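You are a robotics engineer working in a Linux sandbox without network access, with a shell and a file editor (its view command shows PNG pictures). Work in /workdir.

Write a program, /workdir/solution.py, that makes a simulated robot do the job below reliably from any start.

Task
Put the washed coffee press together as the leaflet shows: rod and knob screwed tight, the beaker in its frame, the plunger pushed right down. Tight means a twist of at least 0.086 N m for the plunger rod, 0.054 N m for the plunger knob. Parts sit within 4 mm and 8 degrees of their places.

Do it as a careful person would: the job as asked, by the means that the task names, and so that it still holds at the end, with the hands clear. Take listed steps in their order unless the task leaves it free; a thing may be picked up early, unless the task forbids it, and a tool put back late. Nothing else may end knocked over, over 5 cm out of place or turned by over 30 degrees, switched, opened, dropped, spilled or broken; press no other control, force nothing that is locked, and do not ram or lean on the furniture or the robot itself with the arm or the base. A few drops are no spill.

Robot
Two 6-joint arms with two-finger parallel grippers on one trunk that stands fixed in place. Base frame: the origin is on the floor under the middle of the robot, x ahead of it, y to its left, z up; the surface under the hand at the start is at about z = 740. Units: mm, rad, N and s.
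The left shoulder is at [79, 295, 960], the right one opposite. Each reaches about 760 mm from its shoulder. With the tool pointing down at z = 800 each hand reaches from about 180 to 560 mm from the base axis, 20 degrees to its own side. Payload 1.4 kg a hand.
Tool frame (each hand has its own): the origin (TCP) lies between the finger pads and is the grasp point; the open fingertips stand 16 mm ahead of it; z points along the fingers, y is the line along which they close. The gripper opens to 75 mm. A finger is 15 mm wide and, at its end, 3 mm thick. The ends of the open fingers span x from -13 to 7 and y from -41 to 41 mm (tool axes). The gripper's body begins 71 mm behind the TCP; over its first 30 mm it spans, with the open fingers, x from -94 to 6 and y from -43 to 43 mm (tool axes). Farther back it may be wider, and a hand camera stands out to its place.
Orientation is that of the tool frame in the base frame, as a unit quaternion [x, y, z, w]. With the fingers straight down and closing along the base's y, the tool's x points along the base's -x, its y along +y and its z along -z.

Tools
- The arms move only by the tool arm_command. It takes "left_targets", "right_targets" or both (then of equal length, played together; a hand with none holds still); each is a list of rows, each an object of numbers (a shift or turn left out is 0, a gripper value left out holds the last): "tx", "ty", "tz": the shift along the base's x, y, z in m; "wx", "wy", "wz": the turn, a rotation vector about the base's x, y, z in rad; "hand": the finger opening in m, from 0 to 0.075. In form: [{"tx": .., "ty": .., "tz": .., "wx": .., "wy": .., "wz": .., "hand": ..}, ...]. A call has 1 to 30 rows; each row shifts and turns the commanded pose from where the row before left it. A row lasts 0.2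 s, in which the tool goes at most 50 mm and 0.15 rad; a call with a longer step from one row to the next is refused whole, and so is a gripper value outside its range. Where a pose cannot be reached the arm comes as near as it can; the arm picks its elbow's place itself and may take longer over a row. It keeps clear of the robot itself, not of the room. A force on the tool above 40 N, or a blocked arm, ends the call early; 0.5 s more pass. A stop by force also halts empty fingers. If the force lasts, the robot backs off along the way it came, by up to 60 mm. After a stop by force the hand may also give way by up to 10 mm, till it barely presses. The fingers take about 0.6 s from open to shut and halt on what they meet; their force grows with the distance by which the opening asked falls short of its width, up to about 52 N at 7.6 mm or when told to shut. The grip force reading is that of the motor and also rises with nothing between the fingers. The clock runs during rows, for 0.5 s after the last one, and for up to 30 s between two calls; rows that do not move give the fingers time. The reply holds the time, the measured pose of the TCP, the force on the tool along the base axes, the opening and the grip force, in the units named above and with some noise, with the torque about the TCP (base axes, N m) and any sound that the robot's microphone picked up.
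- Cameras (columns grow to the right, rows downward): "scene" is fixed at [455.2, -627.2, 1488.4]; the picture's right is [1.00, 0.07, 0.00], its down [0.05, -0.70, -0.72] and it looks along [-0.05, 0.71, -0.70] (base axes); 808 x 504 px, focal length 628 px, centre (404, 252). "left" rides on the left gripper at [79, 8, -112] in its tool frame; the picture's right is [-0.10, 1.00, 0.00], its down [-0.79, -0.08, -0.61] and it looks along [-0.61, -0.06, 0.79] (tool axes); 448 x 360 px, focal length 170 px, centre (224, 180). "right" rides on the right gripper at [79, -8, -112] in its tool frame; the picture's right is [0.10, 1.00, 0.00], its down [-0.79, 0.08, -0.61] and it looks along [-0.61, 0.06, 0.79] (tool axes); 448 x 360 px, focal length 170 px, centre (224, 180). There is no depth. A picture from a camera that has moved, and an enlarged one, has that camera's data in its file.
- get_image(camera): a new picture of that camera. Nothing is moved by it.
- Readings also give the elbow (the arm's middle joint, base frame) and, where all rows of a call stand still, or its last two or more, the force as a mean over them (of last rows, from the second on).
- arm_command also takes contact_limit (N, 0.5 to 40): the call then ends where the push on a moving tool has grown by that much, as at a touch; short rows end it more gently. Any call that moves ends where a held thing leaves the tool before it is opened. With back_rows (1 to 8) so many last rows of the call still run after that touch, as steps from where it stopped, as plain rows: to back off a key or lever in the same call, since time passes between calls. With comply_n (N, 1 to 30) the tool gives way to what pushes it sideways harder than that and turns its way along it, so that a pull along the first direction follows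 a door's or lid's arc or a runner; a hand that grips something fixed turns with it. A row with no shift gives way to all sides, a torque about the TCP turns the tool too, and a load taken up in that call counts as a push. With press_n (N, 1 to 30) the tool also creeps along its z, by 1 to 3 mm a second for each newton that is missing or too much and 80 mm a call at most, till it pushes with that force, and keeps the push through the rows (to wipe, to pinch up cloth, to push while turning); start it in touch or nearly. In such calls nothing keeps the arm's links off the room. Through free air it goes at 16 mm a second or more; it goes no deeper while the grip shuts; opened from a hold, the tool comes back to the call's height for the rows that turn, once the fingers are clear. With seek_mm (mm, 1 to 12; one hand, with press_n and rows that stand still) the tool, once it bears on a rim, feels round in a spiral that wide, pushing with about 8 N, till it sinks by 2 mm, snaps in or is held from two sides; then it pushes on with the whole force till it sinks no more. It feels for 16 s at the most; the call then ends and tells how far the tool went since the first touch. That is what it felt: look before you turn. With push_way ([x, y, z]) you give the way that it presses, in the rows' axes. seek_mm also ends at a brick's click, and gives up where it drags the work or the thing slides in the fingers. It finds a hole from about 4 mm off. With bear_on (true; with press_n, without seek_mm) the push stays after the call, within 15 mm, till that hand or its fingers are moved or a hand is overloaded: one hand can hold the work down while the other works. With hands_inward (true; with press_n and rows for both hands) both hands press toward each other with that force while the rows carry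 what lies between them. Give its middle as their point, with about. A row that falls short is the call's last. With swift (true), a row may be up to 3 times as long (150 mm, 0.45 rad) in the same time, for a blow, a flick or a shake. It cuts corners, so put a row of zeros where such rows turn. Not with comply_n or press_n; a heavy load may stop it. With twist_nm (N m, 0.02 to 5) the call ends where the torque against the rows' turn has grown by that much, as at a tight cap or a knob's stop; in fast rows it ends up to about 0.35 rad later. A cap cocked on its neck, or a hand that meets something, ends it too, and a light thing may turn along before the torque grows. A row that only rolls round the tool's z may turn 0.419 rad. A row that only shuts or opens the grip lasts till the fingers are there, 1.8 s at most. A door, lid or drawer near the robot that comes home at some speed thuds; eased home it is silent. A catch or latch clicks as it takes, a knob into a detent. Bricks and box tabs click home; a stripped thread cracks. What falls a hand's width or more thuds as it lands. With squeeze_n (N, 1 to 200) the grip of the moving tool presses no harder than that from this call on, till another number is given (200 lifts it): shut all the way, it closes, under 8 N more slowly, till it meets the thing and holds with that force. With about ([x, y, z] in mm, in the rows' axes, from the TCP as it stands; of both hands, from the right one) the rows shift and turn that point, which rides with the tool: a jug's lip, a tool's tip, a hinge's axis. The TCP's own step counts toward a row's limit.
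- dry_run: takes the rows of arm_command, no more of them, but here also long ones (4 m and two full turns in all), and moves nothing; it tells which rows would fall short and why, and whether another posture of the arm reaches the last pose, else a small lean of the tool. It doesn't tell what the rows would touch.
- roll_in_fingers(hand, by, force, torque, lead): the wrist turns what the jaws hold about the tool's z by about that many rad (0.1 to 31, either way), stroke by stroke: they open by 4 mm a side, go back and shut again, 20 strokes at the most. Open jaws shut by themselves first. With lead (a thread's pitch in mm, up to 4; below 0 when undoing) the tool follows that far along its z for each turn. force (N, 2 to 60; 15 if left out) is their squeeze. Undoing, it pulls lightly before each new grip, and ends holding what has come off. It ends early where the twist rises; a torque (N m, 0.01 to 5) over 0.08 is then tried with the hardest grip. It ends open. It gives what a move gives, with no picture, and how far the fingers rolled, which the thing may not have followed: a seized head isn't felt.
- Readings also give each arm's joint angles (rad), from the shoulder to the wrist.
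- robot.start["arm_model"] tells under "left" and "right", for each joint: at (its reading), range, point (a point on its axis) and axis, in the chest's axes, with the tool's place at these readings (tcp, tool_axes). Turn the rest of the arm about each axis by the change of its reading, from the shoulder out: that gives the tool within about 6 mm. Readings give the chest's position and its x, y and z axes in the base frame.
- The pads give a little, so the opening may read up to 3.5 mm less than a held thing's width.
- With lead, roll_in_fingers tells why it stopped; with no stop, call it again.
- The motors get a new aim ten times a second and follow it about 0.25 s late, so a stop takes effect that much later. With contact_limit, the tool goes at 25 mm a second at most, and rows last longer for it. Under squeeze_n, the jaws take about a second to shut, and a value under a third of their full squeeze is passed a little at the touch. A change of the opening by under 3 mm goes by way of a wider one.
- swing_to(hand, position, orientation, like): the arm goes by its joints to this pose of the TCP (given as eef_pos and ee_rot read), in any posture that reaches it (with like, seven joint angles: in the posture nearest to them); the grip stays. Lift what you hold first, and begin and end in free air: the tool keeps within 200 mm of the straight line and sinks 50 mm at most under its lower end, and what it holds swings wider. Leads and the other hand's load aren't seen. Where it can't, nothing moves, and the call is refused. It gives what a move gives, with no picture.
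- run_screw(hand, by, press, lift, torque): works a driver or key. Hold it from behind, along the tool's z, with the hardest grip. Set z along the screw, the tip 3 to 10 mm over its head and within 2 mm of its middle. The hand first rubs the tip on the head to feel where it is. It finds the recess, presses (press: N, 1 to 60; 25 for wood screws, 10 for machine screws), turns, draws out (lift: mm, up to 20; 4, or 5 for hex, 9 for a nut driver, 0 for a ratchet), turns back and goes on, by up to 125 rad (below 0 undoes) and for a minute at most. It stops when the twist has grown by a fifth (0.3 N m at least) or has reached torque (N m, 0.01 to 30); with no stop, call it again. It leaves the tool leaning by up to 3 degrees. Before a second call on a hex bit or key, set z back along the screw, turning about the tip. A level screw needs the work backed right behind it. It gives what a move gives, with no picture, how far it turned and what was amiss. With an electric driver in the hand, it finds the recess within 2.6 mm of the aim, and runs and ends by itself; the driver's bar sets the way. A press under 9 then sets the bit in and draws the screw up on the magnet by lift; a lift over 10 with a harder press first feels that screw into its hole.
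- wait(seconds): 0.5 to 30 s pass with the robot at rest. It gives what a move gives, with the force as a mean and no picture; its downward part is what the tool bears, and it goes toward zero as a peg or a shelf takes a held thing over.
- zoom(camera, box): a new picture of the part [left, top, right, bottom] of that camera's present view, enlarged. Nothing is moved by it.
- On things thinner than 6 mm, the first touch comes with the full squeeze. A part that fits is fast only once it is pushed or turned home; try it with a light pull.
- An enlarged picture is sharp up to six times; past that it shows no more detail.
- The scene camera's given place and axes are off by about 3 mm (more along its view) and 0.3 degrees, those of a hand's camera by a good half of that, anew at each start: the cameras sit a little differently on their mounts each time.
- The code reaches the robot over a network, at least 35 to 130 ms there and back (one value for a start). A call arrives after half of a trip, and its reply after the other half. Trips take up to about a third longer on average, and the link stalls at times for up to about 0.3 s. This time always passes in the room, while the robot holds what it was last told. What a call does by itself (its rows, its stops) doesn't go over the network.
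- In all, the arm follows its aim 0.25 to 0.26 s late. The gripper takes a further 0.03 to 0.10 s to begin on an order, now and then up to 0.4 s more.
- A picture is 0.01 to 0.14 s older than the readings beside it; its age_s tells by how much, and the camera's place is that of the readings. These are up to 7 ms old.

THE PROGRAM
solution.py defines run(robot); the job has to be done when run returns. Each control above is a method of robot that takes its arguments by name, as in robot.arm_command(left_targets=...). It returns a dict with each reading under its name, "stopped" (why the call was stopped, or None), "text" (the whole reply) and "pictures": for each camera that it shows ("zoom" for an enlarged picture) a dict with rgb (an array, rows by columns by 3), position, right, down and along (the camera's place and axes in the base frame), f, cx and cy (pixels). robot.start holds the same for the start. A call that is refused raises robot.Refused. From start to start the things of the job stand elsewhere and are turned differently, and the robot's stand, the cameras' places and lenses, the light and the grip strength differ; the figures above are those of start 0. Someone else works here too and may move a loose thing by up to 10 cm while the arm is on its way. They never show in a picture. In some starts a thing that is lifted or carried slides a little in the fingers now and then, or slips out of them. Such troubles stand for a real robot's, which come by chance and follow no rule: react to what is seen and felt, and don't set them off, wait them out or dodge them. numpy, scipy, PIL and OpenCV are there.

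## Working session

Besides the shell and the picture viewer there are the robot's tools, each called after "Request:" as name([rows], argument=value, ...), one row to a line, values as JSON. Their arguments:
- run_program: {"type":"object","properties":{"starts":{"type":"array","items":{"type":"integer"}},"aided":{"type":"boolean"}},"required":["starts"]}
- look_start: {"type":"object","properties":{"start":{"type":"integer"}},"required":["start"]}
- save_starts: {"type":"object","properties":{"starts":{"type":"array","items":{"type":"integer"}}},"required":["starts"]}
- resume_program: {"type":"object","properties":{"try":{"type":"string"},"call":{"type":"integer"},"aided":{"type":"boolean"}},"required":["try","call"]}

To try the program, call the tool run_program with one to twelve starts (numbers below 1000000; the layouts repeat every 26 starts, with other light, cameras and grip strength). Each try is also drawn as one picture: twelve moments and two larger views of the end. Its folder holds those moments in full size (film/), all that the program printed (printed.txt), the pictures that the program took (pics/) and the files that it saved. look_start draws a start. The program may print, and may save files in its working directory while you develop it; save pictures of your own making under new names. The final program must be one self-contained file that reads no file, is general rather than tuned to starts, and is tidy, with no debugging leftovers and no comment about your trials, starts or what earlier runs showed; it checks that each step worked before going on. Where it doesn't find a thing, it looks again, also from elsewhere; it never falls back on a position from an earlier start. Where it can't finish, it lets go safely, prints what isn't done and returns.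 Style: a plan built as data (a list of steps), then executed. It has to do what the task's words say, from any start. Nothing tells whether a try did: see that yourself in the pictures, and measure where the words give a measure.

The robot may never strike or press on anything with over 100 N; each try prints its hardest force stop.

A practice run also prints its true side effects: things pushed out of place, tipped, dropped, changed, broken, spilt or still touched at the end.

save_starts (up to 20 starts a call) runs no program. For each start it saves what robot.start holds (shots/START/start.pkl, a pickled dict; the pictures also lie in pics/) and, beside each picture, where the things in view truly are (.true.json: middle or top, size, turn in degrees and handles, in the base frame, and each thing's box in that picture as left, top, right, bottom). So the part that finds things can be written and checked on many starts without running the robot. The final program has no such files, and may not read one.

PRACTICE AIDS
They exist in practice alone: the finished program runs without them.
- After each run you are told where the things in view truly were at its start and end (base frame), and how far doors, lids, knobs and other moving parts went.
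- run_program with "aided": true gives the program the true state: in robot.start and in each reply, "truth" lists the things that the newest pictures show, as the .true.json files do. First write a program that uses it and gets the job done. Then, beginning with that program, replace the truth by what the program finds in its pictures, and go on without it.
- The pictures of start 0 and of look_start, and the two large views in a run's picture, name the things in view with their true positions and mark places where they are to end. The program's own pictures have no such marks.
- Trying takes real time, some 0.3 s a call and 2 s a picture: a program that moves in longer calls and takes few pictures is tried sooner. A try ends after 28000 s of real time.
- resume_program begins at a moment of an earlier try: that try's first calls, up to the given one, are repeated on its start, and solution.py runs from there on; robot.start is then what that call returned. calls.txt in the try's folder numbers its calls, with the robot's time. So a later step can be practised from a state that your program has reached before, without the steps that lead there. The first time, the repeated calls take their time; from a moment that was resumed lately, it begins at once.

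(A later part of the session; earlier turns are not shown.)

View /workdir/tmp/a.png

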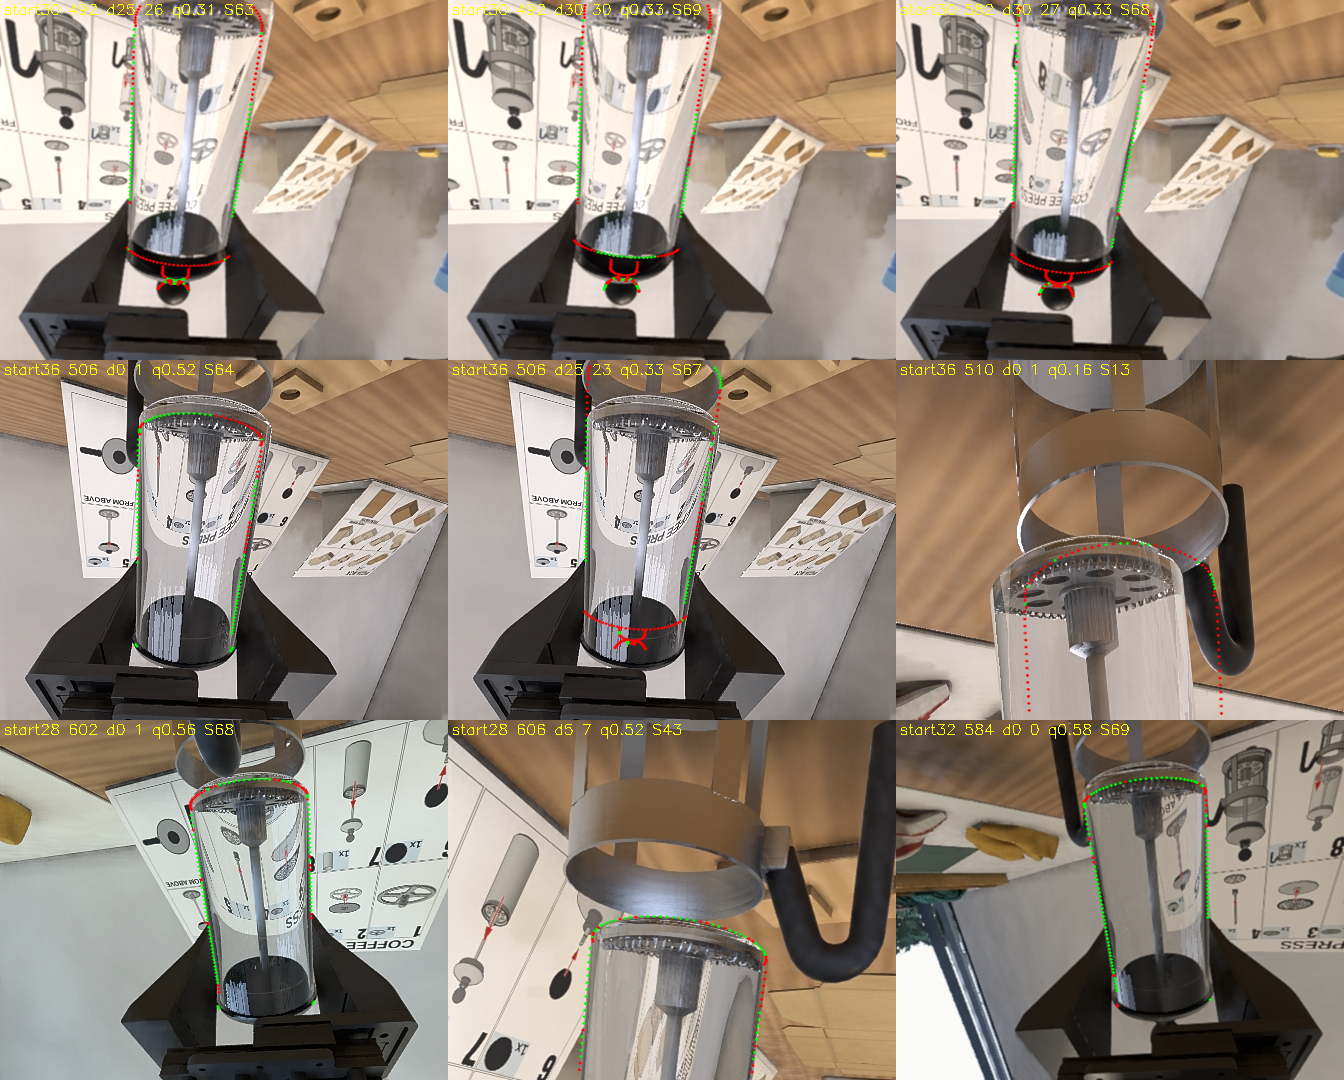

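```bash
cd /workdir; wc -l src/*.py; cat src/a_geometry.py src/b_shapes.py src/c_vision.py
```

```text
  134 src/a_geometry.py
   91 src/b_shapes.py
  205 src/c_vision.py
  146 src/d_belief.py
  250 src/e_arm.py
  176 src/f_scene.py
  208 src/g_plan.py
  520 src/h_job.py
   35 src/z_run.py
 1765 total
"""Puts a coffee press together with two soft arms, guided by their hand cameras.

Lengths are in mm, angles in rad, forces in N. PLAN, at the end of the file, lists the steps.
"""
from collections import namedtuple
from contextlib import suppress
from dataclasses import dataclass
from itertools import islice, product

import cv2
import numpy as np
from numpy.linalg import inv, norm
from scipy.spatial.transform import Rotation

TABLE = 740.0
X, Y, Z = np.eye(3)


class Trouble(Exception):
    """A step did not work out."""


# ---------------------------------------------------------------- geometry

def turn(vector):
    return cv2.Rodrigues(np.asarray(vector, float))[0]


def rotvec(matrix):
    return Rotation.from_matrix(matrix).as_rotvec()


def frame(position, rotation=np.eye(3)):
    pose = np.eye(4)
    pose[:3, :3], pose[:3, 3] = rotation, position
    return pose


def apply(pose, points):
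    return np.asarray(points, float) @ pose[:3, :3].T + pose[:3, 3]


def unit(vector):
    return vector / np.maximum(norm(vector, axis=-1, keepdims=True), 1e-12)


def difference(a, b):
    """Shift and turn that take pose b to pose a."""
    return np.r_[a[:3, 3] - b[:3, 3], rotvec(a[:3, :3] @ b[:3, :3].T)]


def moved(pose, step):
    return frame(pose[:3, 3] + step[:3], turn(step[3:]) @ pose[:3, :3])


def spun(pose, centre, vector):
    """The pose turned by a rotation vector about a point."""
    return frame(centre, turn(vector)) @ frame(-centre) @ pose


def lean_between(a, b):
    """The rotation vector that takes direction a to direction b."""
    axis = np.cross(a, b)
    return unit(axis) * np.arctan2(norm(axis), a @ b)


def pointing(position, yaw, tilt):
    """Tool pose with the fingers leaning by tilt from straight down, towards the heading yaw."""
    return frame(position, turn(Z * yaw) @ turn(Y * (np.pi - tilt)))


def heading(tool):
    return np.arctan2(-tool[0, 1], tool[1, 1])


def camera_pose(picture):
    axes = np.array([picture["right"], picture["down"], picture["along"]]).T
    return frame(picture["position"], Rotation.from_matrix(axes).as_matrix())


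# ---------------------------------------------------------------- arm kinematics

AXES = np.array([Z, Y, Y, Y, X, Z])
LINKS = np.array([[20, 0, 0], [0, 0, 264], [-60, 0, 245], [0, 0, 73.5], [0, 0, 0], [44, 0, 166.6]])
LOWEST = np.array([-2.2, -1.2, 0.5, -1.45, -1.3, -1.95])
HIGHEST = np.array([2.2, 1.9, 2.9, 1.45, 1.3, 1.95])
MASSES = np.array([1.4, 1.0, 0.45, 0.4, 0.7])


class Posture:
    """An arm's links at given joint angles."""

    def __init__(self, base, angles):
        self.frames = []
        rotation, point = np.eye(3), base
        for axis, link, angle in zip(AXES, LINKS, angles):
            rotation = rotation @ turn(axis * angle)
            self.frames.append(frame(point, rotation))
            point = point + rotation @ link
        self.frames = np.array(self.frames)
        self.tool = frame(point, rotation)
        self.points = self.frames[:, :3, 3]
        self.axes = np.einsum("nij,nj->ni", self.frames[:, :3, :3], AXES)

    def jacobian(self, point):
        return np.vstack([np.cross(self.axes, point - self.points).T, self.axes.T])

    def weight(self):
        """The torque of the arm's own weight about each joint, in N m."""
        centres = np.vstack([(self.points[1:] + self.points[[2, 3, 4, 5, 5]])[:4] / 2, apply(self.tool, [-38, 0, -100])])
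        levers = centres[None] - self.points[:, None]
        torques = np.einsum("jmk,jk->jm", np.cross(levers, -Z), self.axes) * MASSES * 0.00981
        return np.triu(torques, -1).sum(1)


def solve(base, tool):
    """The joint angles that give a tool pose, or None out of reach."""
    wrist = apply(tool, -LINKS[5]) - base
    swing = np.arctan2(wrist[1], wrist[0])
    axes = turn(-Z * swing) @ tool[:3, :3]
    pitch = np.arctan2(axes[0, 2], axes[2, 2]) % (2 * np.pi)
    out = np.hypot(*wrist[:2]) - LINKS[0, 0] - LINKS[3, 2] * np.sin(pitch)
    up = wrist[2] - LINKS[3, 2] * np.cos(pitch)
    upper, fore = norm(LINKS[1:3], axis=1)
    cosine = (out ** 2 + up ** 2 - upper ** 2 - fore ** 2) / (2 * upper * fore)
    if abs(cosine) > 1:
        return None
    bend = np.arccos(cosine)
    shoulder = np.arctan2(out, up) - np.arctan2(fore * np.sin(bend), upper + fore * cosine)
    elbow = bend - np.arctan2(LINKS[2, 0], LINKS[2, 2])
    return np.array([swing, shoulder, elbow, pitch - shoulder - elbow,
                     -np.arcsin(axes[1, 2]), np.arctan2(axes[1, 0], axes[1, 1])])


# ---------------------------------------------------------------- the parts

@dataclass
class Shape:
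    """A round part, with heights from its foot.

    rings (radius, height) and walls (radius, from, to) are its visible edges; solids (inner radius,
    outer radius, from, to) hide what lies behind them; marks (height, inner radius, outer radius,
    look, poor share, good share) tell it from other things; rest is its foot's height over the table,
    quality the share of its edges that a picture usually shows.
    """
    radius: float
    height: float
    rest: float = 0.0
    mass: float = 0.02
    quality: float = 0.65
    rings: tuple = ()
    walls: tuple = ()
    solids: tuple = ()
    ball: tuple = ()
    holes: tuple = ()
    marks: tuple = ()


SHAPES = {
    "cross plate": Shape(
        29, 18, rings=((29, 1.8), (29, 0), (24.9, 1.8), (24.9, 0), (9.1, 1.8), (3, 18)), walls=((4, 4, 16.5),),
        solids=((24.9, 29, 0, 1.8), (0, 4, 0, 17)),
        marks=((2, 25.5, 28.3, "grey", .25, .75), (2, 34, 40, "wood", .5, .95), (2, 13, 20, "wood", .25, .6),
               (4, 0, 6, "grey", .3, .8))),
    "mesh disc": Shape(
        30, 1, rest=18, mass=0.01, quality=0.8, rings=((30.1, 0.8), (4.25, 0.8)), solids=((4.25, 30, -2.4, 0.8),),
        marks=((1, 14, 22, "grey", .75, .95), (1, 22, 27, "grey", .6, .95), (1, 35, 41, "wood", .5, .95),
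               (1, 6, 20, "lit", .55, .85), (1, 0, 2.5, "wood", -.3, .3))),
    "spring plate": Shape(
        29.5, 4, rest=18, quality=0.6, rings=((9, 3.8), (4.25, 3.8), (28.8, 2.5)), holes=(8, 18, 4.3, 2.3),
        solids=((4.25, 28, 0, 2.3), (4.25, 9, 0, 3.8)),
        marks=((3, 7, 11, "grey", .5, .9), (3, 24, 27, "grey", .4, .8), (3, 16, 20, "wood", .05, .25),
               (3, 35, 41, "wood", .5, .95))),
    "rod": Shape(
        8, 148, rest=8, mass=0.04, quality=0.48, rings=((8, 0), (8, 16), (3, 139), (2, 148)),
        walls=((8, 1, 15), (3, 26, 137), (2.5, 140, 147)), solids=((0, 8, 0, 16), (0, 3, 16, 139), (0, 2.5, 139, 147.5)),
        marks=((17, 0, 6, "grey", .2, .8), (8, 12, 17, "wood", .5, .9), (16, 8, 8, "rim", .1, .6),
               (145, 0, 2, "grey", .1, .7))),
    "lid": Shape(
        35.5, 38, mass=0.04, quality=0.6, rings=((35.5, 13), (29.5, 0.3), (9.2, 36.6)), walls=((9.2, 26, 36),),
        solids=((3.4, 9.2, 20, 36.6), (28, 29.5, 0.3, 13), (3.4, 35.5, 12.5, 13), (3.4, 33.6, 11.8, 13.6),
                (3.4, 28, 13, 18), (3.4, 18, 18, 23)),
        marks=((17, 15, 30, "grey", .45, .8), (13, 41, 47, "wood", .45, .9), (33, 0, 7, "dark", .4, .85),
               (17, 18, 30, "lit", .5, .9))),
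    "knob": Shape(
        13.3, 25, mass=0.01, quality=0.73, ball=(13.2, 12), solids=((0, 11, 5, 19), (0, 7, 1, 23)),
        marks=((12, 0, 10, "dark", .5, .9), (12, 0, 10, "grey", .3, .7), (12, 20, 27, "wood", .6, .95),
               (12, 20, 27, "lit", .6, .95))),
    "frame": Shape(
        37, 73, quality=0.68, rings=((36.8, 73), (34.2, 55.5), (36.8, 5.5)), solids=((34.2, 35, 55.5, 72),),
        marks=((6, 0, 30, "grey", .2, .6), (73, 36.8, 36.8, "rim", .1, .6), (5.5, 36.8, 36.8, "rim", .05, .5))),
    "beaker": Shape(
        33, 118.5, mass=0.1, quality=0.62, rings=((33.1, 118.4), (31.7, 118.6), (32.6, 1)), walls=((33, 5, 112),),
        solids=((31.6, 32.3, 0, 117.5),), marks=((118.5, 32.3, 32.3, "rim", .1, .7),)),
}


def hidden_by_solids(solids, points, eye, margin):
    """Which points have one of the solids, grown by margin, between them and the eye."""
    if not len(solids):
        return np.zeros(len(points), bool)
    inner, outer, low, high = np.array(solids, float).T[:, :, None]
    ray = eye - points
    rise = np.where(abs(ray[:, 2]) < 1e-6, 1e-6, ray[:, 2])
    ends = np.array([(low - margin - points[:, 2]) / rise, (high + margin - points[:, 2]) / rise])
    first, last = np.clip(ends.min(0), 0, 1), np.clip(ends.max(0), 0, 1)
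    nearest = np.clip(-(points * ray)[:, :2].sum(1) / np.maximum((ray[:, :2] ** 2).sum(1), 1e-9), first, last)
    radii = norm(points[:, :2] + np.array([first, last, nearest])[..., None] * ray[:, :2], axis=-1)
    return ((last > first) & (radii[2] < outer + margin) & (radii[:2].max(0) > inner - margin)).any(0)


def hidden_by_hand(opening, points, eye):
    """Which points, in the tool's frame, lie behind the fingers or the gripper's body."""
    half = opening / 2
    blocks = [[(0, 0, 1, 18), (0, 0, -1, 70), (1, 0, 0, 8), (-1, 0, 1.1, 25), (0, -side, 0, 1 - half),
               (0, side, .36, half + 10.5)] for side in (1, -1)]
    blocks.append([(0, 0, 1, -56), (0, 0, -1, 200), (1, 0, 0, 6), (-1, 0, 0, 96), (0, 1, 0, 48), (0, -1, 0, 48)])
    blocks = np.array(blocks)
    room = blocks[..., 3:] - blocks[..., :3] @ points.T
    rate = blocks[..., :3] @ (eye - points).T
    limit = room / np.where(abs(rate) < 1e-9, 1e-9, rate)
    first, last = np.where(rate < 0, limit, 0).max(1), np.where(rate >= 0, limit, 1).min(1)
    return (np.minimum(last, 1) > np.maximum(first, 0)).any(0)


# ---------------------------------------------------------------- reading pictures

Fit = namedtuple("Fit", "pose covariance quality points weights")


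def warmth(rgb):
    """Red over blue: high on wood, low on steel, and the same in shadow."""
    smooth = cv2.GaussianBlur(rgb.astype(np.float32), (0, 0), 0.8) + 8
    return np.log(smooth[..., 0] / smooth[..., 2])


def wood_tone(rgb):
    """Warmth and brightness of the table's wood in a camera's picture."""
    values = warmth(rgb)
    wood = (values > 0.3) & (values < 0.9)
    if wood.mean() < 0.01:
        return 0.55, 120.0
    tone = np.percentile(values[wood], 70)
    return tone, np.median(rgb.mean(2)[wood & (abs(values - tone) < 0.06)])


def grain(image):
    """The cosine and sine of twice the direction across the edges at each pixel; small where there is no edge."""
    dx, dy = cv2.Sobel(image, -1, 1, 0) / 8, cv2.Sobel(image, -1, 0, 1) / 8
    xx, yy, xy = (cv2.GaussianBlur(p.sum(2), (0, 0), 0.8) for p in (dx * dx, dy * dy, dx * dy))
    return np.array([xx - yy, 2 * xy]) / (xx + yy + 0.035 ** 2)


class View:
    """A picture, and the pose from which it is believed to be taken."""

    def __init__(self, picture, pose, tone):
        wood, light = tone
        self.pose, self.focal = pose, picture["f"]
        self.centre = np.array([picture["cx"], picture["cy"]]) - 0.5
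        self.rgb = picture["rgb"]
        smooth = cv2.GaussianBlur(self.rgb.astype(np.float32), (0, 0), 0.6)
        bright, cool = smooth.mean(2) / light, wood - warmth(self.rgb)
        self.grey = np.clip((cool - 0.08) / 0.3, 0, 1)
        self.dark = np.clip((0.62 - bright) / 0.2, 0, 1)
        self.colour = np.dstack([bright, 2 * (smooth[..., 0] - np.exp(wood - 0.5) * smooth[..., 2]) / light])
        self.rough = np.dstack([0.3 * np.minimum(bright, 1.2), np.clip(cool / 0.5, 0, 1)])
        self.inside = np.ones(bright.shape)

    @property
    def eye(self):
        return self.pose[:3, 3]

    def project(self, points):
        local = (np.asarray(points, float) - self.eye) @ self.pose[:3, :3]
        return self.centre + self.focal * local[..., :2] / np.maximum(local[..., 2:], 1)

    @staticmethod
    def sample(image, pixels):
        pixels = pixels.astype(np.float32)
        return cv2.remap(image.astype(np.float32), pixels[..., 0], pixels[..., 1], cv2.INTER_LINEAR)

    def likeness(self, shape, foot, xs, ys):
        """How well an upright shape's marks match, for each place on a grid."""
        step, result = xs[1] - xs[0], 1.0
        for height, inner, outer, look, poor, good in shape.marks:
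            pixels = self.project(np.stack(np.broadcast_arrays(xs[None], ys[:, None], foot + height), -1))
            inside = self.sample(self.inside, pixels)
            span = np.arange(-int(outer / step) - 2, int(outer / step) + 3) * step
            radius, angle = np.hypot(span, span[:, None]), np.arctan2(span[:, None], span)
            ring = np.clip(1 + np.minimum(radius - inner, outer - radius) / step, 0, 1)

            def mean(image, weight=1.0):
                kernel = (ring * weight / ring.sum()).astype(np.float32)
                return cv2.filter2D(image, -1, kernel, borderType=cv2.BORDER_CONSTANT)

            if look == "rim":
                cosine, sine = grain(self.sample(self.colour, pixels)) * cv2.erode(inside, np.ones((5, 5)))
                share = mean(cosine, np.cos(2 * angle)) + mean(sine, np.sin(2 * angle))
            else:
                mask = self.sample(self.grey if look in ("grey", "wood") else self.dark, pixels)
                share = mean((1 - mask if look in ("wood", "lit") else mask) * inside)
            share = (share / np.maximum(mean(inside), 0.75) - poor) / (good - poor)
            result = result * np.clip(np.minimum(share, 0.9 + 0.1 * share), 0, None)
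        return result ** (1 / len(shape.marks))

    def candidates(self, shape, foot, low, high, count):
        """The best places, with their likeness, for an upright shape within a rectangle."""
        step, pad = 1.5, 34
        xs, ys = (np.arange(a - pad * step, b + pad * step, step) for a, b in zip(low, high))
        score = cv2.GaussianBlur(self.likeness(shape, foot, xs, ys).astype(np.float32), (0, 0), 0.7)
        score, xs, ys = score[pad:-pad, pad:-pad], xs[pad:-pad], ys[pad:-pad]
        for _ in range(count):
            row, column = np.unravel_index(score.argmax(), score.shape)
            if score[row, column] < 0.45:
                return
            yield float(score[row, column]), np.array([xs[column], ys[row], foot])
            score[np.hypot(xs - xs[column], ys[:, None] - ys[row]) < 20] = 0

    def outline(self, stack, pose, hidden):
        """Points and directions, in its own frame, along the edges that a stack of shapes turns to the eye."""
        eye, points, tangents, solids = apply(inv(pose), self.eye), [], [], []

        def circle(centre, radius, u=X, v=Y):
            angle = np.linspace(0, 2 * np.pi, int(14 + 2.4 * radius), endpoint=False)[:, None]
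            points.append(centre + radius * (np.cos(angle) * u + np.sin(angle) * v))
            tangents.append(np.cos(angle) * v - np.sin(angle) * u)

        for shape, foot in stack:
            solids += [(a, b, foot + low, foot + high) for a, b, low, high in shape.solids]
            for radius, height in shape.rings:
                circle(Z * (foot + height), radius)
            for (radius, low, high), side in product(shape.walls, (1, -1)):
                angle = np.arctan2(eye[1], eye[0]) + side * np.arccos(min(1, radius / np.hypot(*eye[:2])))
                heights = foot + np.linspace(low, high, int(4 + (high - low) / 2.5))[:, None]
                points.append([radius * np.cos(angle), radius * np.sin(angle), 0] + heights * Z)
                tangents.append(0 * heights + Z)
            if shape.ball:
                radius, centre = shape.ball[0], Z * (foot + shape.ball[1])
                ray = eye - centre
                sine, across = radius / norm(ray), unit(np.cross(ray, [0.01, 0, 1]))
                for u in (across, np.cross(unit(ray), across)):
                    circle(centre + ray * sine ** 2, radius * np.sqrt(1 - sine ** 2), u, np.cross(unit(ray), u))
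            if shape.holes:
                count, pitch, radius, height = shape.holes
                angles = np.linspace(0, 2 * np.pi, 96, endpoint=False)
                tracks = apply(pose, [np.c_[out * np.cos(angles), out * np.sin(angles), 0 * angles + foot + height]
                                      for out in pitch + radius * np.array([0, -1.4, 1.3])])
                middle, inner, outer = self.sample(self.colour, self.project(tracks))
                odd = np.minimum(norm(middle - inner, axis=1), norm(middle - outer, axis=1))
                phase = np.angle(np.exp(1j * count * angles) @ (odd * ~hidden(tracks[0], self.eye)))
                for angle in (phase + 2 * np.pi * np.arange(count)) / count:
                    circle(np.array([pitch * np.cos(angle), pitch * np.sin(angle), foot + height]), radius)
        points, tangents = np.vstack(points), np.vstack(tangents)
        free = ~hidden_by_solids(solids, points, eye, -0.1)
        return points[free], tangents[free]

    def shifts(self, stack, pose, deviation, hidden, count):
        """The shifts across the view, of about that deviation, that best lay a stack's outline on edges."""
        points, tangents = self.outline(stack, pose, hidden)
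        points, tangents = apply(pose, points), tangents @ pose[:3, :3].T
        seen = ~hidden(points, self.eye)
        if seen.sum() < 12:
            return
        points, tangents = points[seen], tangents[seen]
        step = np.median((points - self.eye) @ self.pose[:3, 2]) / self.focal
        scale = min(1, 1.3 * step)
        image = grain(cv2.resize(self.colour, None, fx=scale, fy=scale, interpolation=cv2.INTER_AREA))
        along = unit(self.project(points + 0.1 * tangents) - self.project(points)) @ [1j, 1]
        reach = int(np.clip(3 * deviation, 4, 30) * scale / step)
        grid = np.mgrid[-reach:reach + 1, -reach:reach + 1].reshape(2, -1).T
        pixels = (self.project(points) + 0.5) * scale - 0.5 + grid[:, None]
        score = self.sample(image[0], pixels) @ (along ** 2).real - self.sample(image[1], pixels) @ (along ** 2).imag
        grid = grid * step / scale
        score = score / len(points) - 0.01 * (norm(grid, axis=1) / deviation) ** 2
        for _ in range(count):
            best = grid[score.argmax()]
            yield self.pose[:3, :2] @ best
            score[norm(grid - best, axis=1) < 2.5] = -np.inf

    def edges(self, points, tangents, reach, image):
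        """For each outline point: its normal in the picture, the distance to the nearest edge, and a weight."""
        pixels = self.project(points)
        along = unit(self.project(points + 0.1 * tangents) - pixels)
        normal = along[:, ::-1] * [1, -1]
        step = max(0.5, reach / 4)
        offsets = np.arange(-12, 13) * step
        line = pixels[:, None] + offsets[:, None] * normal[:, None]
        profile = sum(self.sample(image, line + k * along[:, None]) for k in (-1.2, 0, 1.2)) / 3
        slope = norm(profile[:, 2:] - profile[:, :-2], axis=2)
        usual = max(0.04, 0.4 * np.percentile(slope.max(1), 70))
        before, here, after = slope[:, :-2], slope[:, 1:-1], slope[:, 2:]
        distance = offsets[2:-2] + step / 2 * (before - after) / np.minimum(before - 2 * here + after, -1e-9)
        peak = (here > before) & (here >= after)
        weight = peak * here ** 2 / (here ** 2 + usual ** 2) * np.exp(-0.5 * np.minimum(abs(distance) / reach, 9) ** 2)
        best = np.arange(len(points)), weight.argmax(1)
        return normal, np.where(peak[best], distance[best], 0), weight[best]

    def fit(self, stack, start, spread, reach, hidden):
        """Moves a stack's pose, within the covariance spread, till its outline lies on the picture's edges.

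        Edges are sought reach mm from the outline at first; hidden tells which points other things cover.
        """
        pose, prior = start, inv(spread)
        for index, span in enumerate(np.r_[reach, np.geomspace(reach, 0.2, int(4 + 2.5 * np.log(reach / 0.2))), 0.2]):
            if index % 3 == 0:
                local, directions = self.outline(stack, pose, hidden)
                pixels = self.project(apply(pose, local))
                seen = ((pixels > 4) & (pixels < np.array(self.inside.shape[::-1]) - 5)).all(1)
                total = (len(local) + seen.sum()) / 2
                seen &= ~hidden(apply(pose, local), self.eye)
                local, directions = local[seen], directions[seen]
                if len(local) < max(12, 0.15 * total):
                    return None
            points = apply(pose, local)
            ahead = (points - self.eye) @ self.pose[:3, :3]
            width = max(0.7, span * self.focal / max(np.median(ahead[:, 2]), 1))
            normal, error, weight = self.edges(points, directions @ pose[:3, :3].T, width,
                                               self.rough if span > 1.5 else self.colour)
            gradient = np.c_[normal, -(normal * ahead[:, :2]).sum(1) / ahead[:, 2]] * self.focal / ahead[:, 2:]
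            gradient = gradient @ self.pose[:3, :3].T
            jacobian = np.c_[gradient, np.cross(points - pose[:3, 3], gradient)] / width
            information = jacobian.T @ (jacobian * weight[:, None])
            pull = jacobian.T @ (weight * error / width)
            last, pose = pose, moved(pose, np.linalg.solve(information + prior, pull - prior @ difference(pose, start)))
        covariance = inv(information / 4 + np.diag(1 / np.square([40, 40, 40, .5, .5, .5])))
        quality = weight.sum() / max(len(weight), 0.35 * total)
        return Fit(moved(last, covariance @ pull / 4), covariance, quality, points, weight)
```

```bash
cd /workdir; cat src/d_belief.py src/e_arm.py
```

```text
# ---------------------------------------------------------------- what the robot believes

class Belief:
    """One Kalman filter over the errors of both arms and the poses of all things."""

    def __init__(self):
        self.mean, self.covariance = np.zeros(0), np.zeros((0, 0))

    def add(self, deviation, mean=0.0):
        index = slice(len(self.mean), len(self.mean) + len(deviation))
        self.mean = np.pad(self.mean, (0, len(deviation)))
        self.covariance = np.pad(self.covariance, (0, len(deviation)))
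        self.reset(index, mean, deviation)
        return index

    def reset(self, index, mean, deviation, like=None):
        """Sets a block anew; like is the Jacobian of what it is derived from."""
        rows = np.zeros_like(self.covariance[index]) if like is None else like @ self.covariance
        self.mean[index], self.covariance[index], self.covariance[:, index] = mean, rows, rows.T
        self.covariance[index, index] = 0 if like is None else rows @ like.T
        self.loosen(index, deviation)

    def loosen(self, index, deviation):
        self.covariance[index, index] += np.diag(np.square(deviation))

    def fade(self, index, keep, deviation):
        self.mean[index] *= keep
        self.covariance[index] *= keep
        self.covariance[:, index] *= keep
        self.loosen(index, np.sqrt(1 - keep ** 2) * np.asarray(deviation))

    def surprise(self, model, noise):
        """How many deviations a measurement lies from what is expected."""
        residual, jacobian = model()
        return np.sqrt(residual @ np.linalg.solve(jacobian @ self.covariance @ jacobian.T + noise, residual))

    def update(self, model, noise):
        """Takes in a measurement; model gives its residual and Jacobian at the present mean."""
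        prior = self.mean
        for _ in range(3):
            residual, jacobian = model()
            gain = np.linalg.solve(jacobian @ self.covariance @ jacobian.T + noise, jacobian @ self.covariance).T
            self.mean = prior + gain @ (residual + jacobian @ (self.mean - prior))
        rest = np.eye(len(prior)) - gain @ jacobian
        self.covariance = rest @ self.covariance @ rest.T + gain @ noise @ gain.T


def spread(across, up, lean):
    """Deviations of a pose."""
    return np.array([across, across, up, lean, lean, lean])


class Thing:
    """A part, or a stack of parts on one axis, that stands in the room or rides in a hand."""

    def __init__(self, belief, name):
        self.belief, self.name, self.shape = belief, name, SHAPES[name]
        self.parts = {name: 0.0}
        self.index, self.axes = belief.add(np.ones(6)), np.eye(3)
        self.holder, self.known, self.merit = None, False, 0.0
        self.rest, self.fallen, self.handle = self.shape.rest, False, None
        self.base, self.level, self.origin = None, 0.0, None

    @property
    def stack(self):
        return [(SHAPES[name], foot) for name, foot in self.parts.items()]

    @property
    def face(self):
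        """The widest shape, by which the thing is recognised, and the height of its foot."""
        return max(self.stack, key=lambda entry: entry[0].radius)

    @property
    def local(self):
        """The pose in the frame of the hand that holds it, else in the room."""
        state = self.belief.mean[self.index]
        return frame(state[:3], turn(state[3:]) @ self.axes)

    @property
    def pose(self):
        return self.holder.tool @ self.local if self.holder else self.local

    @property
    def foot(self):
        return self.pose[:3, 3]

    @property
    def axis(self):
        return self.pose[:3, 2]

    @property
    def height(self):
        return max(foot + shape.height for shape, foot in self.stack)

    def point(self, height):
        return self.foot + self.axis * height

    def put(self, local, deviation, holder=None, like=None):
        self.axes, self.holder, self.known = local[:3, :3], holder, True
        self.belief.reset(self.index, np.r_[local[:3, 3], 0, 0, 0], deviation, like)

    def stand(self, place, deviation, guide=None):
        """Takes it to stand upright on its support, about at a place that is known from the thing guide."""
        like = guide and guide.jacobian() * spread(1, 0, 0)[:, None]
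        up, lean = (3 + self.rest, 0.04) if self.fallen else (0.2, 0.003)
        self.put(frame([*place[:2], TABLE + self.rest]), spread(deviation, up, lean), like=like)

    def mount(self, base, level, doubt):
        """Takes it to sit on the axis of a standing thing, about at a level, and to be measured on its own."""
        base.parts = {name: foot for name, foot in base.parts.items() if name not in self.parts}
        self.put(base.pose @ frame(Z * level), spread(0.25, doubt, 0.01), like=base.jacobian())
        self.base, self.level = base, level

    def merge(self, level):
        """Makes it a part of the thing that it sits on."""
        self.base.parts.update({name: level + foot for name, foot in self.parts.items()})
        self.known, self.level = False, level

    def jacobian(self):
        result = self.holder.jacobian(self.foot) if self.holder else np.zeros((6, len(self.belief.mean)))
        result[:, self.index] = np.kron(np.eye(2), self.holder.tool[:3, :3] if self.holder else np.eye(3))
        return result

    def columns(self):
        """Upright cylinders (x, y, radius, top) that enclose it."""
        return [(*self.foot[:2], shape.radius, self.foot[2] + foot + shape.height) for shape, foot in self.stack]

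    def handle_columns(self):
        """Upright cylinders that enclose the frame's handle, or every place where it may be."""
        if self.name != "frame":
            return []
        if self.handle is None:
            return [(*self.foot[:2], 84, self.foot[2] + 107)]
        return [(*(self.foot + self.handle * out)[:2], 8, self.foot[2] + top) for out, top in ((48, 99), (60, 107), (73, 101))]

    def balls(self):
        """Balls (x, y, z, radius), in its own frame, that roughly cover it."""
        result = []
        for shape, foot in self.stack:
            rim = [] if shape.radius < 15 else np.arange(8) * np.pi / 4
            for height in np.linspace(0, shape.height, int(1.5 + shape.height / 25)):
                result.append((0, 0, foot + height, min(shape.radius, 8)))
                result += [(shape.radius * np.cos(a) * .85, shape.radius * np.sin(a) * .85, foot + height, 6) for a in rim]
        return np.array(result)


# ---------------------------------------------------------------- moving an arm

OPEN = 75.0
STIFFNESS = np.array([80, 80, 80, 10, 10, 10])
GEAR_FRICTION = np.array([0, 1.9, 1.9, 0, 0, 0]) / 1000
PLAY = np.array([2.5, 2, 2, 2.5, 2.5, 4]) / 1000
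LINK_BALLS = ((1, 0, 0, 100, 45), (1, 0, 0, 180, 45), (1, 0, 0, 264, 55), (2, -60, 0, 60, 45), (2, -60, 0, 130, 36),
              (2, -60, 0, 190, 36), (2, -60, 0, 245, 38), (3, -65, 0, 73, 44), (4, 0, 0, 0, 38))
HAND_BALLS = ((-44, 0, -125, 35), (-15, 24, -86, 27), (-15, -24, -86, 27), (-72, 24, -86, 27), (-72, -24, -86, 27),
              (30, 0, -135, 14), (58, 0, -132, 14), (84, 0, -124, 25))
FINGER_BALLS = ((0, 2, 11, 6), (-4, 4, 0, 10), (-10, 7, -17, 15), (-13, 11, -38, 18), (-38, 11, -36, 18),
                (-14, 13, -56, 18), (-45, 13, -56, 18), (-74, 13, -56, 18))


class Arm:
    """One arm: where its tool truly is, and how to move it in spite of soft, sticking joints."""

    def __init__(self, robot, side, belief):
        self.robot, self.side, self.belief = robot, side, belief
        self.outward = 1 if side == "left" else -1
        self.base = np.array(robot.start["chest position"]) + [60, 300 * self.outward, 0.2]
        self.home = solve(self.base, pointing([290, 300 * self.outward, 1030], 0, 0.35))
        self.offset = belief.add(np.full(6, 0.03))
        self.gain = belief.add(np.full(6, 0.015))
        self.sag = belief.add([1e-5, 0.002, 0.002, 0.008, 0.008, 1e-5], [0, 0.001, 0.001, 0.008, 0.008, 0])
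        self.play = belief.add(PLAY)
        self.mount = belief.add(spread(1.8, 1.8, 0.003))
        self.drag = np.array([[8, 7.5, 4.5, 17, 19, 16], [-7, -11.5, -11.5, -20, -18, -16]]) / 1000
        self.kick = np.array([[14, 27, 22, 21, 20, 20], [14, 32, 28, 21, 20, 20]]) / 1000
        self.held, self.angles = None, None
        self.take(robot.start)
        self.aim = self.angles
        picture = robot.start["pictures"][side]
        self.lens = inv(Posture(self.base, self.angles).tool) @ camera_pose(picture)
        self.focal, self.size = picture["f"], np.array(picture["rgb"].shape[1::-1])
        self.tone = wood_tone(picture["rgb"])

    def take(self, reply):
        """Takes the readings of a reply; the tool's position refines the rounded joint angles."""
        angles = np.delete(reply[self.side + "_joint angles"], 2) - [0, 0, 0, 0, np.pi / 2, 0]
        angles = angles * np.where([1, 0, 0, 0, 1, 1], -self.outward, 1)
        posture = Posture(self.base, angles)
        jacobian = posture.jacobian(posture.tool[:3, 3])[:3]
        miss = reply[self.side + "_eef_pos"] - posture.tool[:3, 3]
        self.note(angles + np.linalg.solve(jacobian.T @ jacobian + 300 ** 2 * np.eye(6), jacobian.T @ miss))
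        self.opening, self.twist = reply[self.side + "_opening"], reply[self.side + "_moment"][2]
        self.support = reply[self.side + "_wrist_force"][2]

    def note(self, angles):
        if self.angles is not None:
            travel = abs(angles - self.angles).max()
            self.belief.fade(self.play, np.exp(-travel / 0.1 - 0.05 * min(1, travel / 0.005)), PLAY)
        self.angles, self.torque = angles, Posture(self.base, angles).weight()

    # ---- the true pose

    def terms(self, angles, torque):
        """The errors of the joint readings: each is a block of the belief times a factor."""
        return (self.offset, 1), (self.play, 1), (self.gain, angles - [0, .4, 1.6, .8, 0, 0]), (self.sag, torque)

    def error(self, angles, torque):
        return sum(self.belief.mean[index] * factor for index, factor in self.terms(angles, torque))

    @property
    def true_angles(self):
        return self.angles + self.error(self.angles, self.torque)

    @property
    def posture(self):
        return Posture(self.base, self.true_angles)

    @property
    def tool(self):
        return self.posture.tool

    @property
    def eye(self):
        return self.tool @ moved(self.lens, self.belief.mean[self.mount])

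    def jacobian(self, point, of_camera=False):
        """How a point on the hand, or one fixed to its camera, moves with the belief."""
        result, posture = np.zeros((6, len(self.belief.mean))), self.posture
        for index, factor in self.terms(self.angles, self.torque):
            result[:, index] = posture.jacobian(point) * factor
        if of_camera:
            axes = posture.tool[:3, :3]
            result[:, self.mount] = np.block([[axes, np.cross(axes.T, point - self.eye[:3, 3]).T], [0 * axes, axes]])
        return result

    def reading_for(self, true_angles):
        angles = true_angles - self.error(self.angles, self.torque)
        for _ in range(2):
            angles = true_angles - self.error(angles, Posture(self.base, angles).weight())
        return angles

    def solve(self, tool, margin=0.0):
        """True joint angles for a tool pose, or None where the joints cannot give it."""
        angles = solve(self.base, tool)
        if angles is None:
            return None
        reading = angles - self.belief.mean[self.offset]
        return angles if np.all((reading > LOWEST + margin) & (reading < HIGHEST - margin)) else None

    def balls(self, true_angles, opening):
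        """Balls (x, y, z, radius) that cover the links and the hand, and others that cover the fingers."""
        posture = Posture(self.base, true_angles)
        links = [(*apply(posture.frames[link], centre), radius) for link, *centre, radius in LINK_BALLS]
        hand, fingers = np.array(HAND_BALLS, float), np.array(FINGER_BALLS) + [0, opening / 2, 0, 0]
        fingers = np.vstack([fingers, fingers * [1, -1, 1, 1]])
        for balls in (hand, fingers):
            balls[:, :3] = apply(posture.tool, balls[:, :3])
        return np.vstack([links, hand]), fingers, posture.tool

    # ---- commands

    def command(self, rows, **options):
        reply = self.robot.arm_command(**{self.side + "_targets": rows}, **options)
        self.take(reply)
        if reply["stopped"] or "out of reach" in reply["text"]:
            self.aim = self.angles
            raise Trouble(f"the {self.side} arm {reply['stopped'] or 'fell short'}")

    def send(self, aims, swift=False):
        """Leads the motors through joint aims, a row or more for each."""
        rows, last = [], Posture(self.base, self.aim).tool
        for aim in aims:
            whole = difference(Posture(self.base, aim).tool, last)
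            count = int(max(norm(whole[:3]) / 45, norm(whole[3:]) / 0.14) / (3 if swift else 1)) + 1
            for between in np.linspace(self.aim, aim, count + 1)[1:]:
                pose = Posture(self.base, between).tool
                step = difference(pose, last) / [1000, 1000, 1000, 1, 1, 1]
                rows.append(dict(zip(("tx", "ty", "tz", "wx", "wy", "wz"), step.tolist())))
                last = pose
            self.aim = aim
        for first in range(0, len(rows), 30):
            self.command(rows[first:first + 30], swift=swift)

    def grip(self, opening, force=200):
        """Sets the fingers and waits for them."""
        self.command([{"hand": opening / 1000}] + [{"tx": 0.0}] * (0 if opening else 2), squeeze_n=force)

    def bearing(self, angles, push=0.0):
        """How far the aims must lie from the joints to bear the load and to push down with a force."""
        posture = Posture(self.base, angles)
        weight = 9.81 * sum(shape.mass for shape, _ in self.held.stack) if self.held else 0
        return posture.jacobian(posture.tool[:3, 3])[2] * (weight - push) / 1000 / STIFFNESS

    def rest(self, push=0.0):
        """Aims that leave the joints where they are."""
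        return self.angles + self.drag.mean(0) + self.bearing(self.angles, push)

    def leads(self, path, push=0.0):
        """Aims for a path of true joint angles; each leads its joint by its friction, which grows with its load."""
        aims, last, lead = [], self.angles, self.drag.mean(0)
        for angles, force in zip(map(self.reading_for, path), np.broadcast_to(push, len(path))):
            step, last = angles - last, angles
            forth, back = self.drag + np.outer([1, -1], GEAR_FRICTION * abs(Posture(self.base, angles).weight()))
            lead = np.where(step > 2e-4, forth, np.where(step < -2e-4, back, lead))
            aims.append(angles + lead + self.bearing(angles, force))
        return aims

    def follow(self, path, push=0.0, touch=False, swift=False):
        """Goes through true joint angles and comes to rest at the last.

        Unless it is meant to touch, it learns from what it fell short, or finds that something is in the way.
        """
        aims, end, run = self.leads(path, push), self.reading_for(path[-1]), np.zeros(6)
        for step in np.diff([self.true_angles, *path], axis=0):
            run = np.where(run * step < 0, 0, run) + step
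        self.send(aims + [aims[-1]] * 2 + [end + self.drag.mean(0) + self.bearing(end, np.max(push))], swift)
        if touch:
            return
        if norm(difference(Posture(self.base, path[-1]).tool, self.tool)[:3]) > 18:
            raise Trouble(f"something is in the way of the {self.side} arm")
        miss = np.clip(end - self.angles, -0.02, 0.02) * (abs(run) > 0.015)
        self.drag += miss * (0.15 + 0.3 * np.array([run > 0, run < 0]))

    def line(self, start, goal, pace=12.0):
        """True joint angles along the straight line between two tool poses, or None out of reach."""
        step = difference(goal, start)
        count = int(max(norm(step[:3]) / pace, norm(step[3:]) / 0.1)) + 2
        path = [self.solve(moved(start, step * share), -0.06) for share in np.linspace(0, 1, count + 1)[1:]]
        return None if any(angles is None for angles in path) else path

    def swing(self, tool, centre):
        """How far to the left of the way from the shoulder to centre a tool pose heads."""
        return (heading(tool) - np.arctan2(*(centre - self.base)[1::-1]) + np.pi) % (2 * np.pi) - np.pi

    def swung(self, tool, centre, swing):
        """A tool pose turned to a swing, about the upright through centre."""
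        return spun(tool, centre, Z * (swing - self.swing(tool, centre)))

    def arc(self, tool, centre, *swings, pace=0.22):
        """True joint angles that take a tool pose from the present swing through others, as far as they reach."""
        ends = [self.swing(self.tool, centre), *swings]
        path = [self.solve(self.swung(tool, centre, swing), -0.06) for first, last in zip(ends, ends[1:])
                for swing in np.linspace(first, last, int(abs(last - first) / pace) + 3)[1:]]
        return [angles for angles in path if angles is not None] or [self.true_angles]

    def glide(self, goal, pace=12.0, **options):
        path = self.line(self.tool, goal, pace)
        if path is None:
            raise Trouble(f"the {self.side} arm cannot reach its goal")
        self.follow(path, **options)

    def anchor(self):
        """Gives the aims anew as a pose, since rows only ever shift them."""
        self.aim = self.rest()
        pose = Posture(self.base, self.aim).tool
        self.take(self.robot.swing_to(hand=self.side, position=pose[:3, 3].tolist(),
                                      orientation=Rotation.from_matrix(pose[:3, :3]).as_quat().tolist()))

    def nudge(self, step):
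        """Turns joints by a few mrad with one short pulse, and learns how hard they stick."""
        before, way = self.angles, np.sign(step) * (abs(step) > 3e-4)
        index = (way < 0).astype(int), np.arange(6)
        size = np.minimum(abs(step), 0.012)
        self.send([self.rest() + way * (self.kick[index] + size / 0.35), self.rest()])
        short = size - (self.angles - before) * way
        self.kick[index] += abs(way) * np.clip(1.5 * short, -0.005, 0.004)

    def trim(self, point, goal, free, tolerance):
        """Brings a point of the hand onto the line through goal along free, chiefly with the wrist."""
        local, across = apply(inv(self.tool), point), np.eye(3) - np.outer(free, free) / (free @ free)
        for _ in range(6):
            point = apply(self.tool, local)
            miss = across @ (goal - point)
            if norm(miss) < tolerance:
                return
            ease = np.array([0, 0, .08, 1, 1, 0])
            jacobian = across @ self.posture.jacobian(point)[:3] * ease
            self.nudge(ease * np.linalg.solve(jacobian.T @ jacobian + np.eye(6), jacobian.T @ miss))

    def reach(self, goal, tolerance=1.5):
        """Glides to a tool pose and works off what the joints fell short."""
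        for again in range(4):
            self.glide(goal)
            miss = goal[:3, 3] - self.tool[:3, 3]
            if abs(miss @ goal[:3, 2]) < tolerance and norm(miss) < 5:
                break
            if again and norm(miss) > 9:
                raise Trouble(f"the {self.side} arm falls short of its goal")
        self.trim(self.tool[:3, 3], goal[:3, 3], goal[:3, 2], tolerance / 2)

    def wiggle(self, centre, push):
        """Twists the tool to and fro about the upright through centre while it pushes down."""
        now = self.swing(self.tool, centre)
        self.follow(self.arc(self.tool, centre, now + 0.3, now - 0.3, now, pace=0.11), push, touch=True)
```

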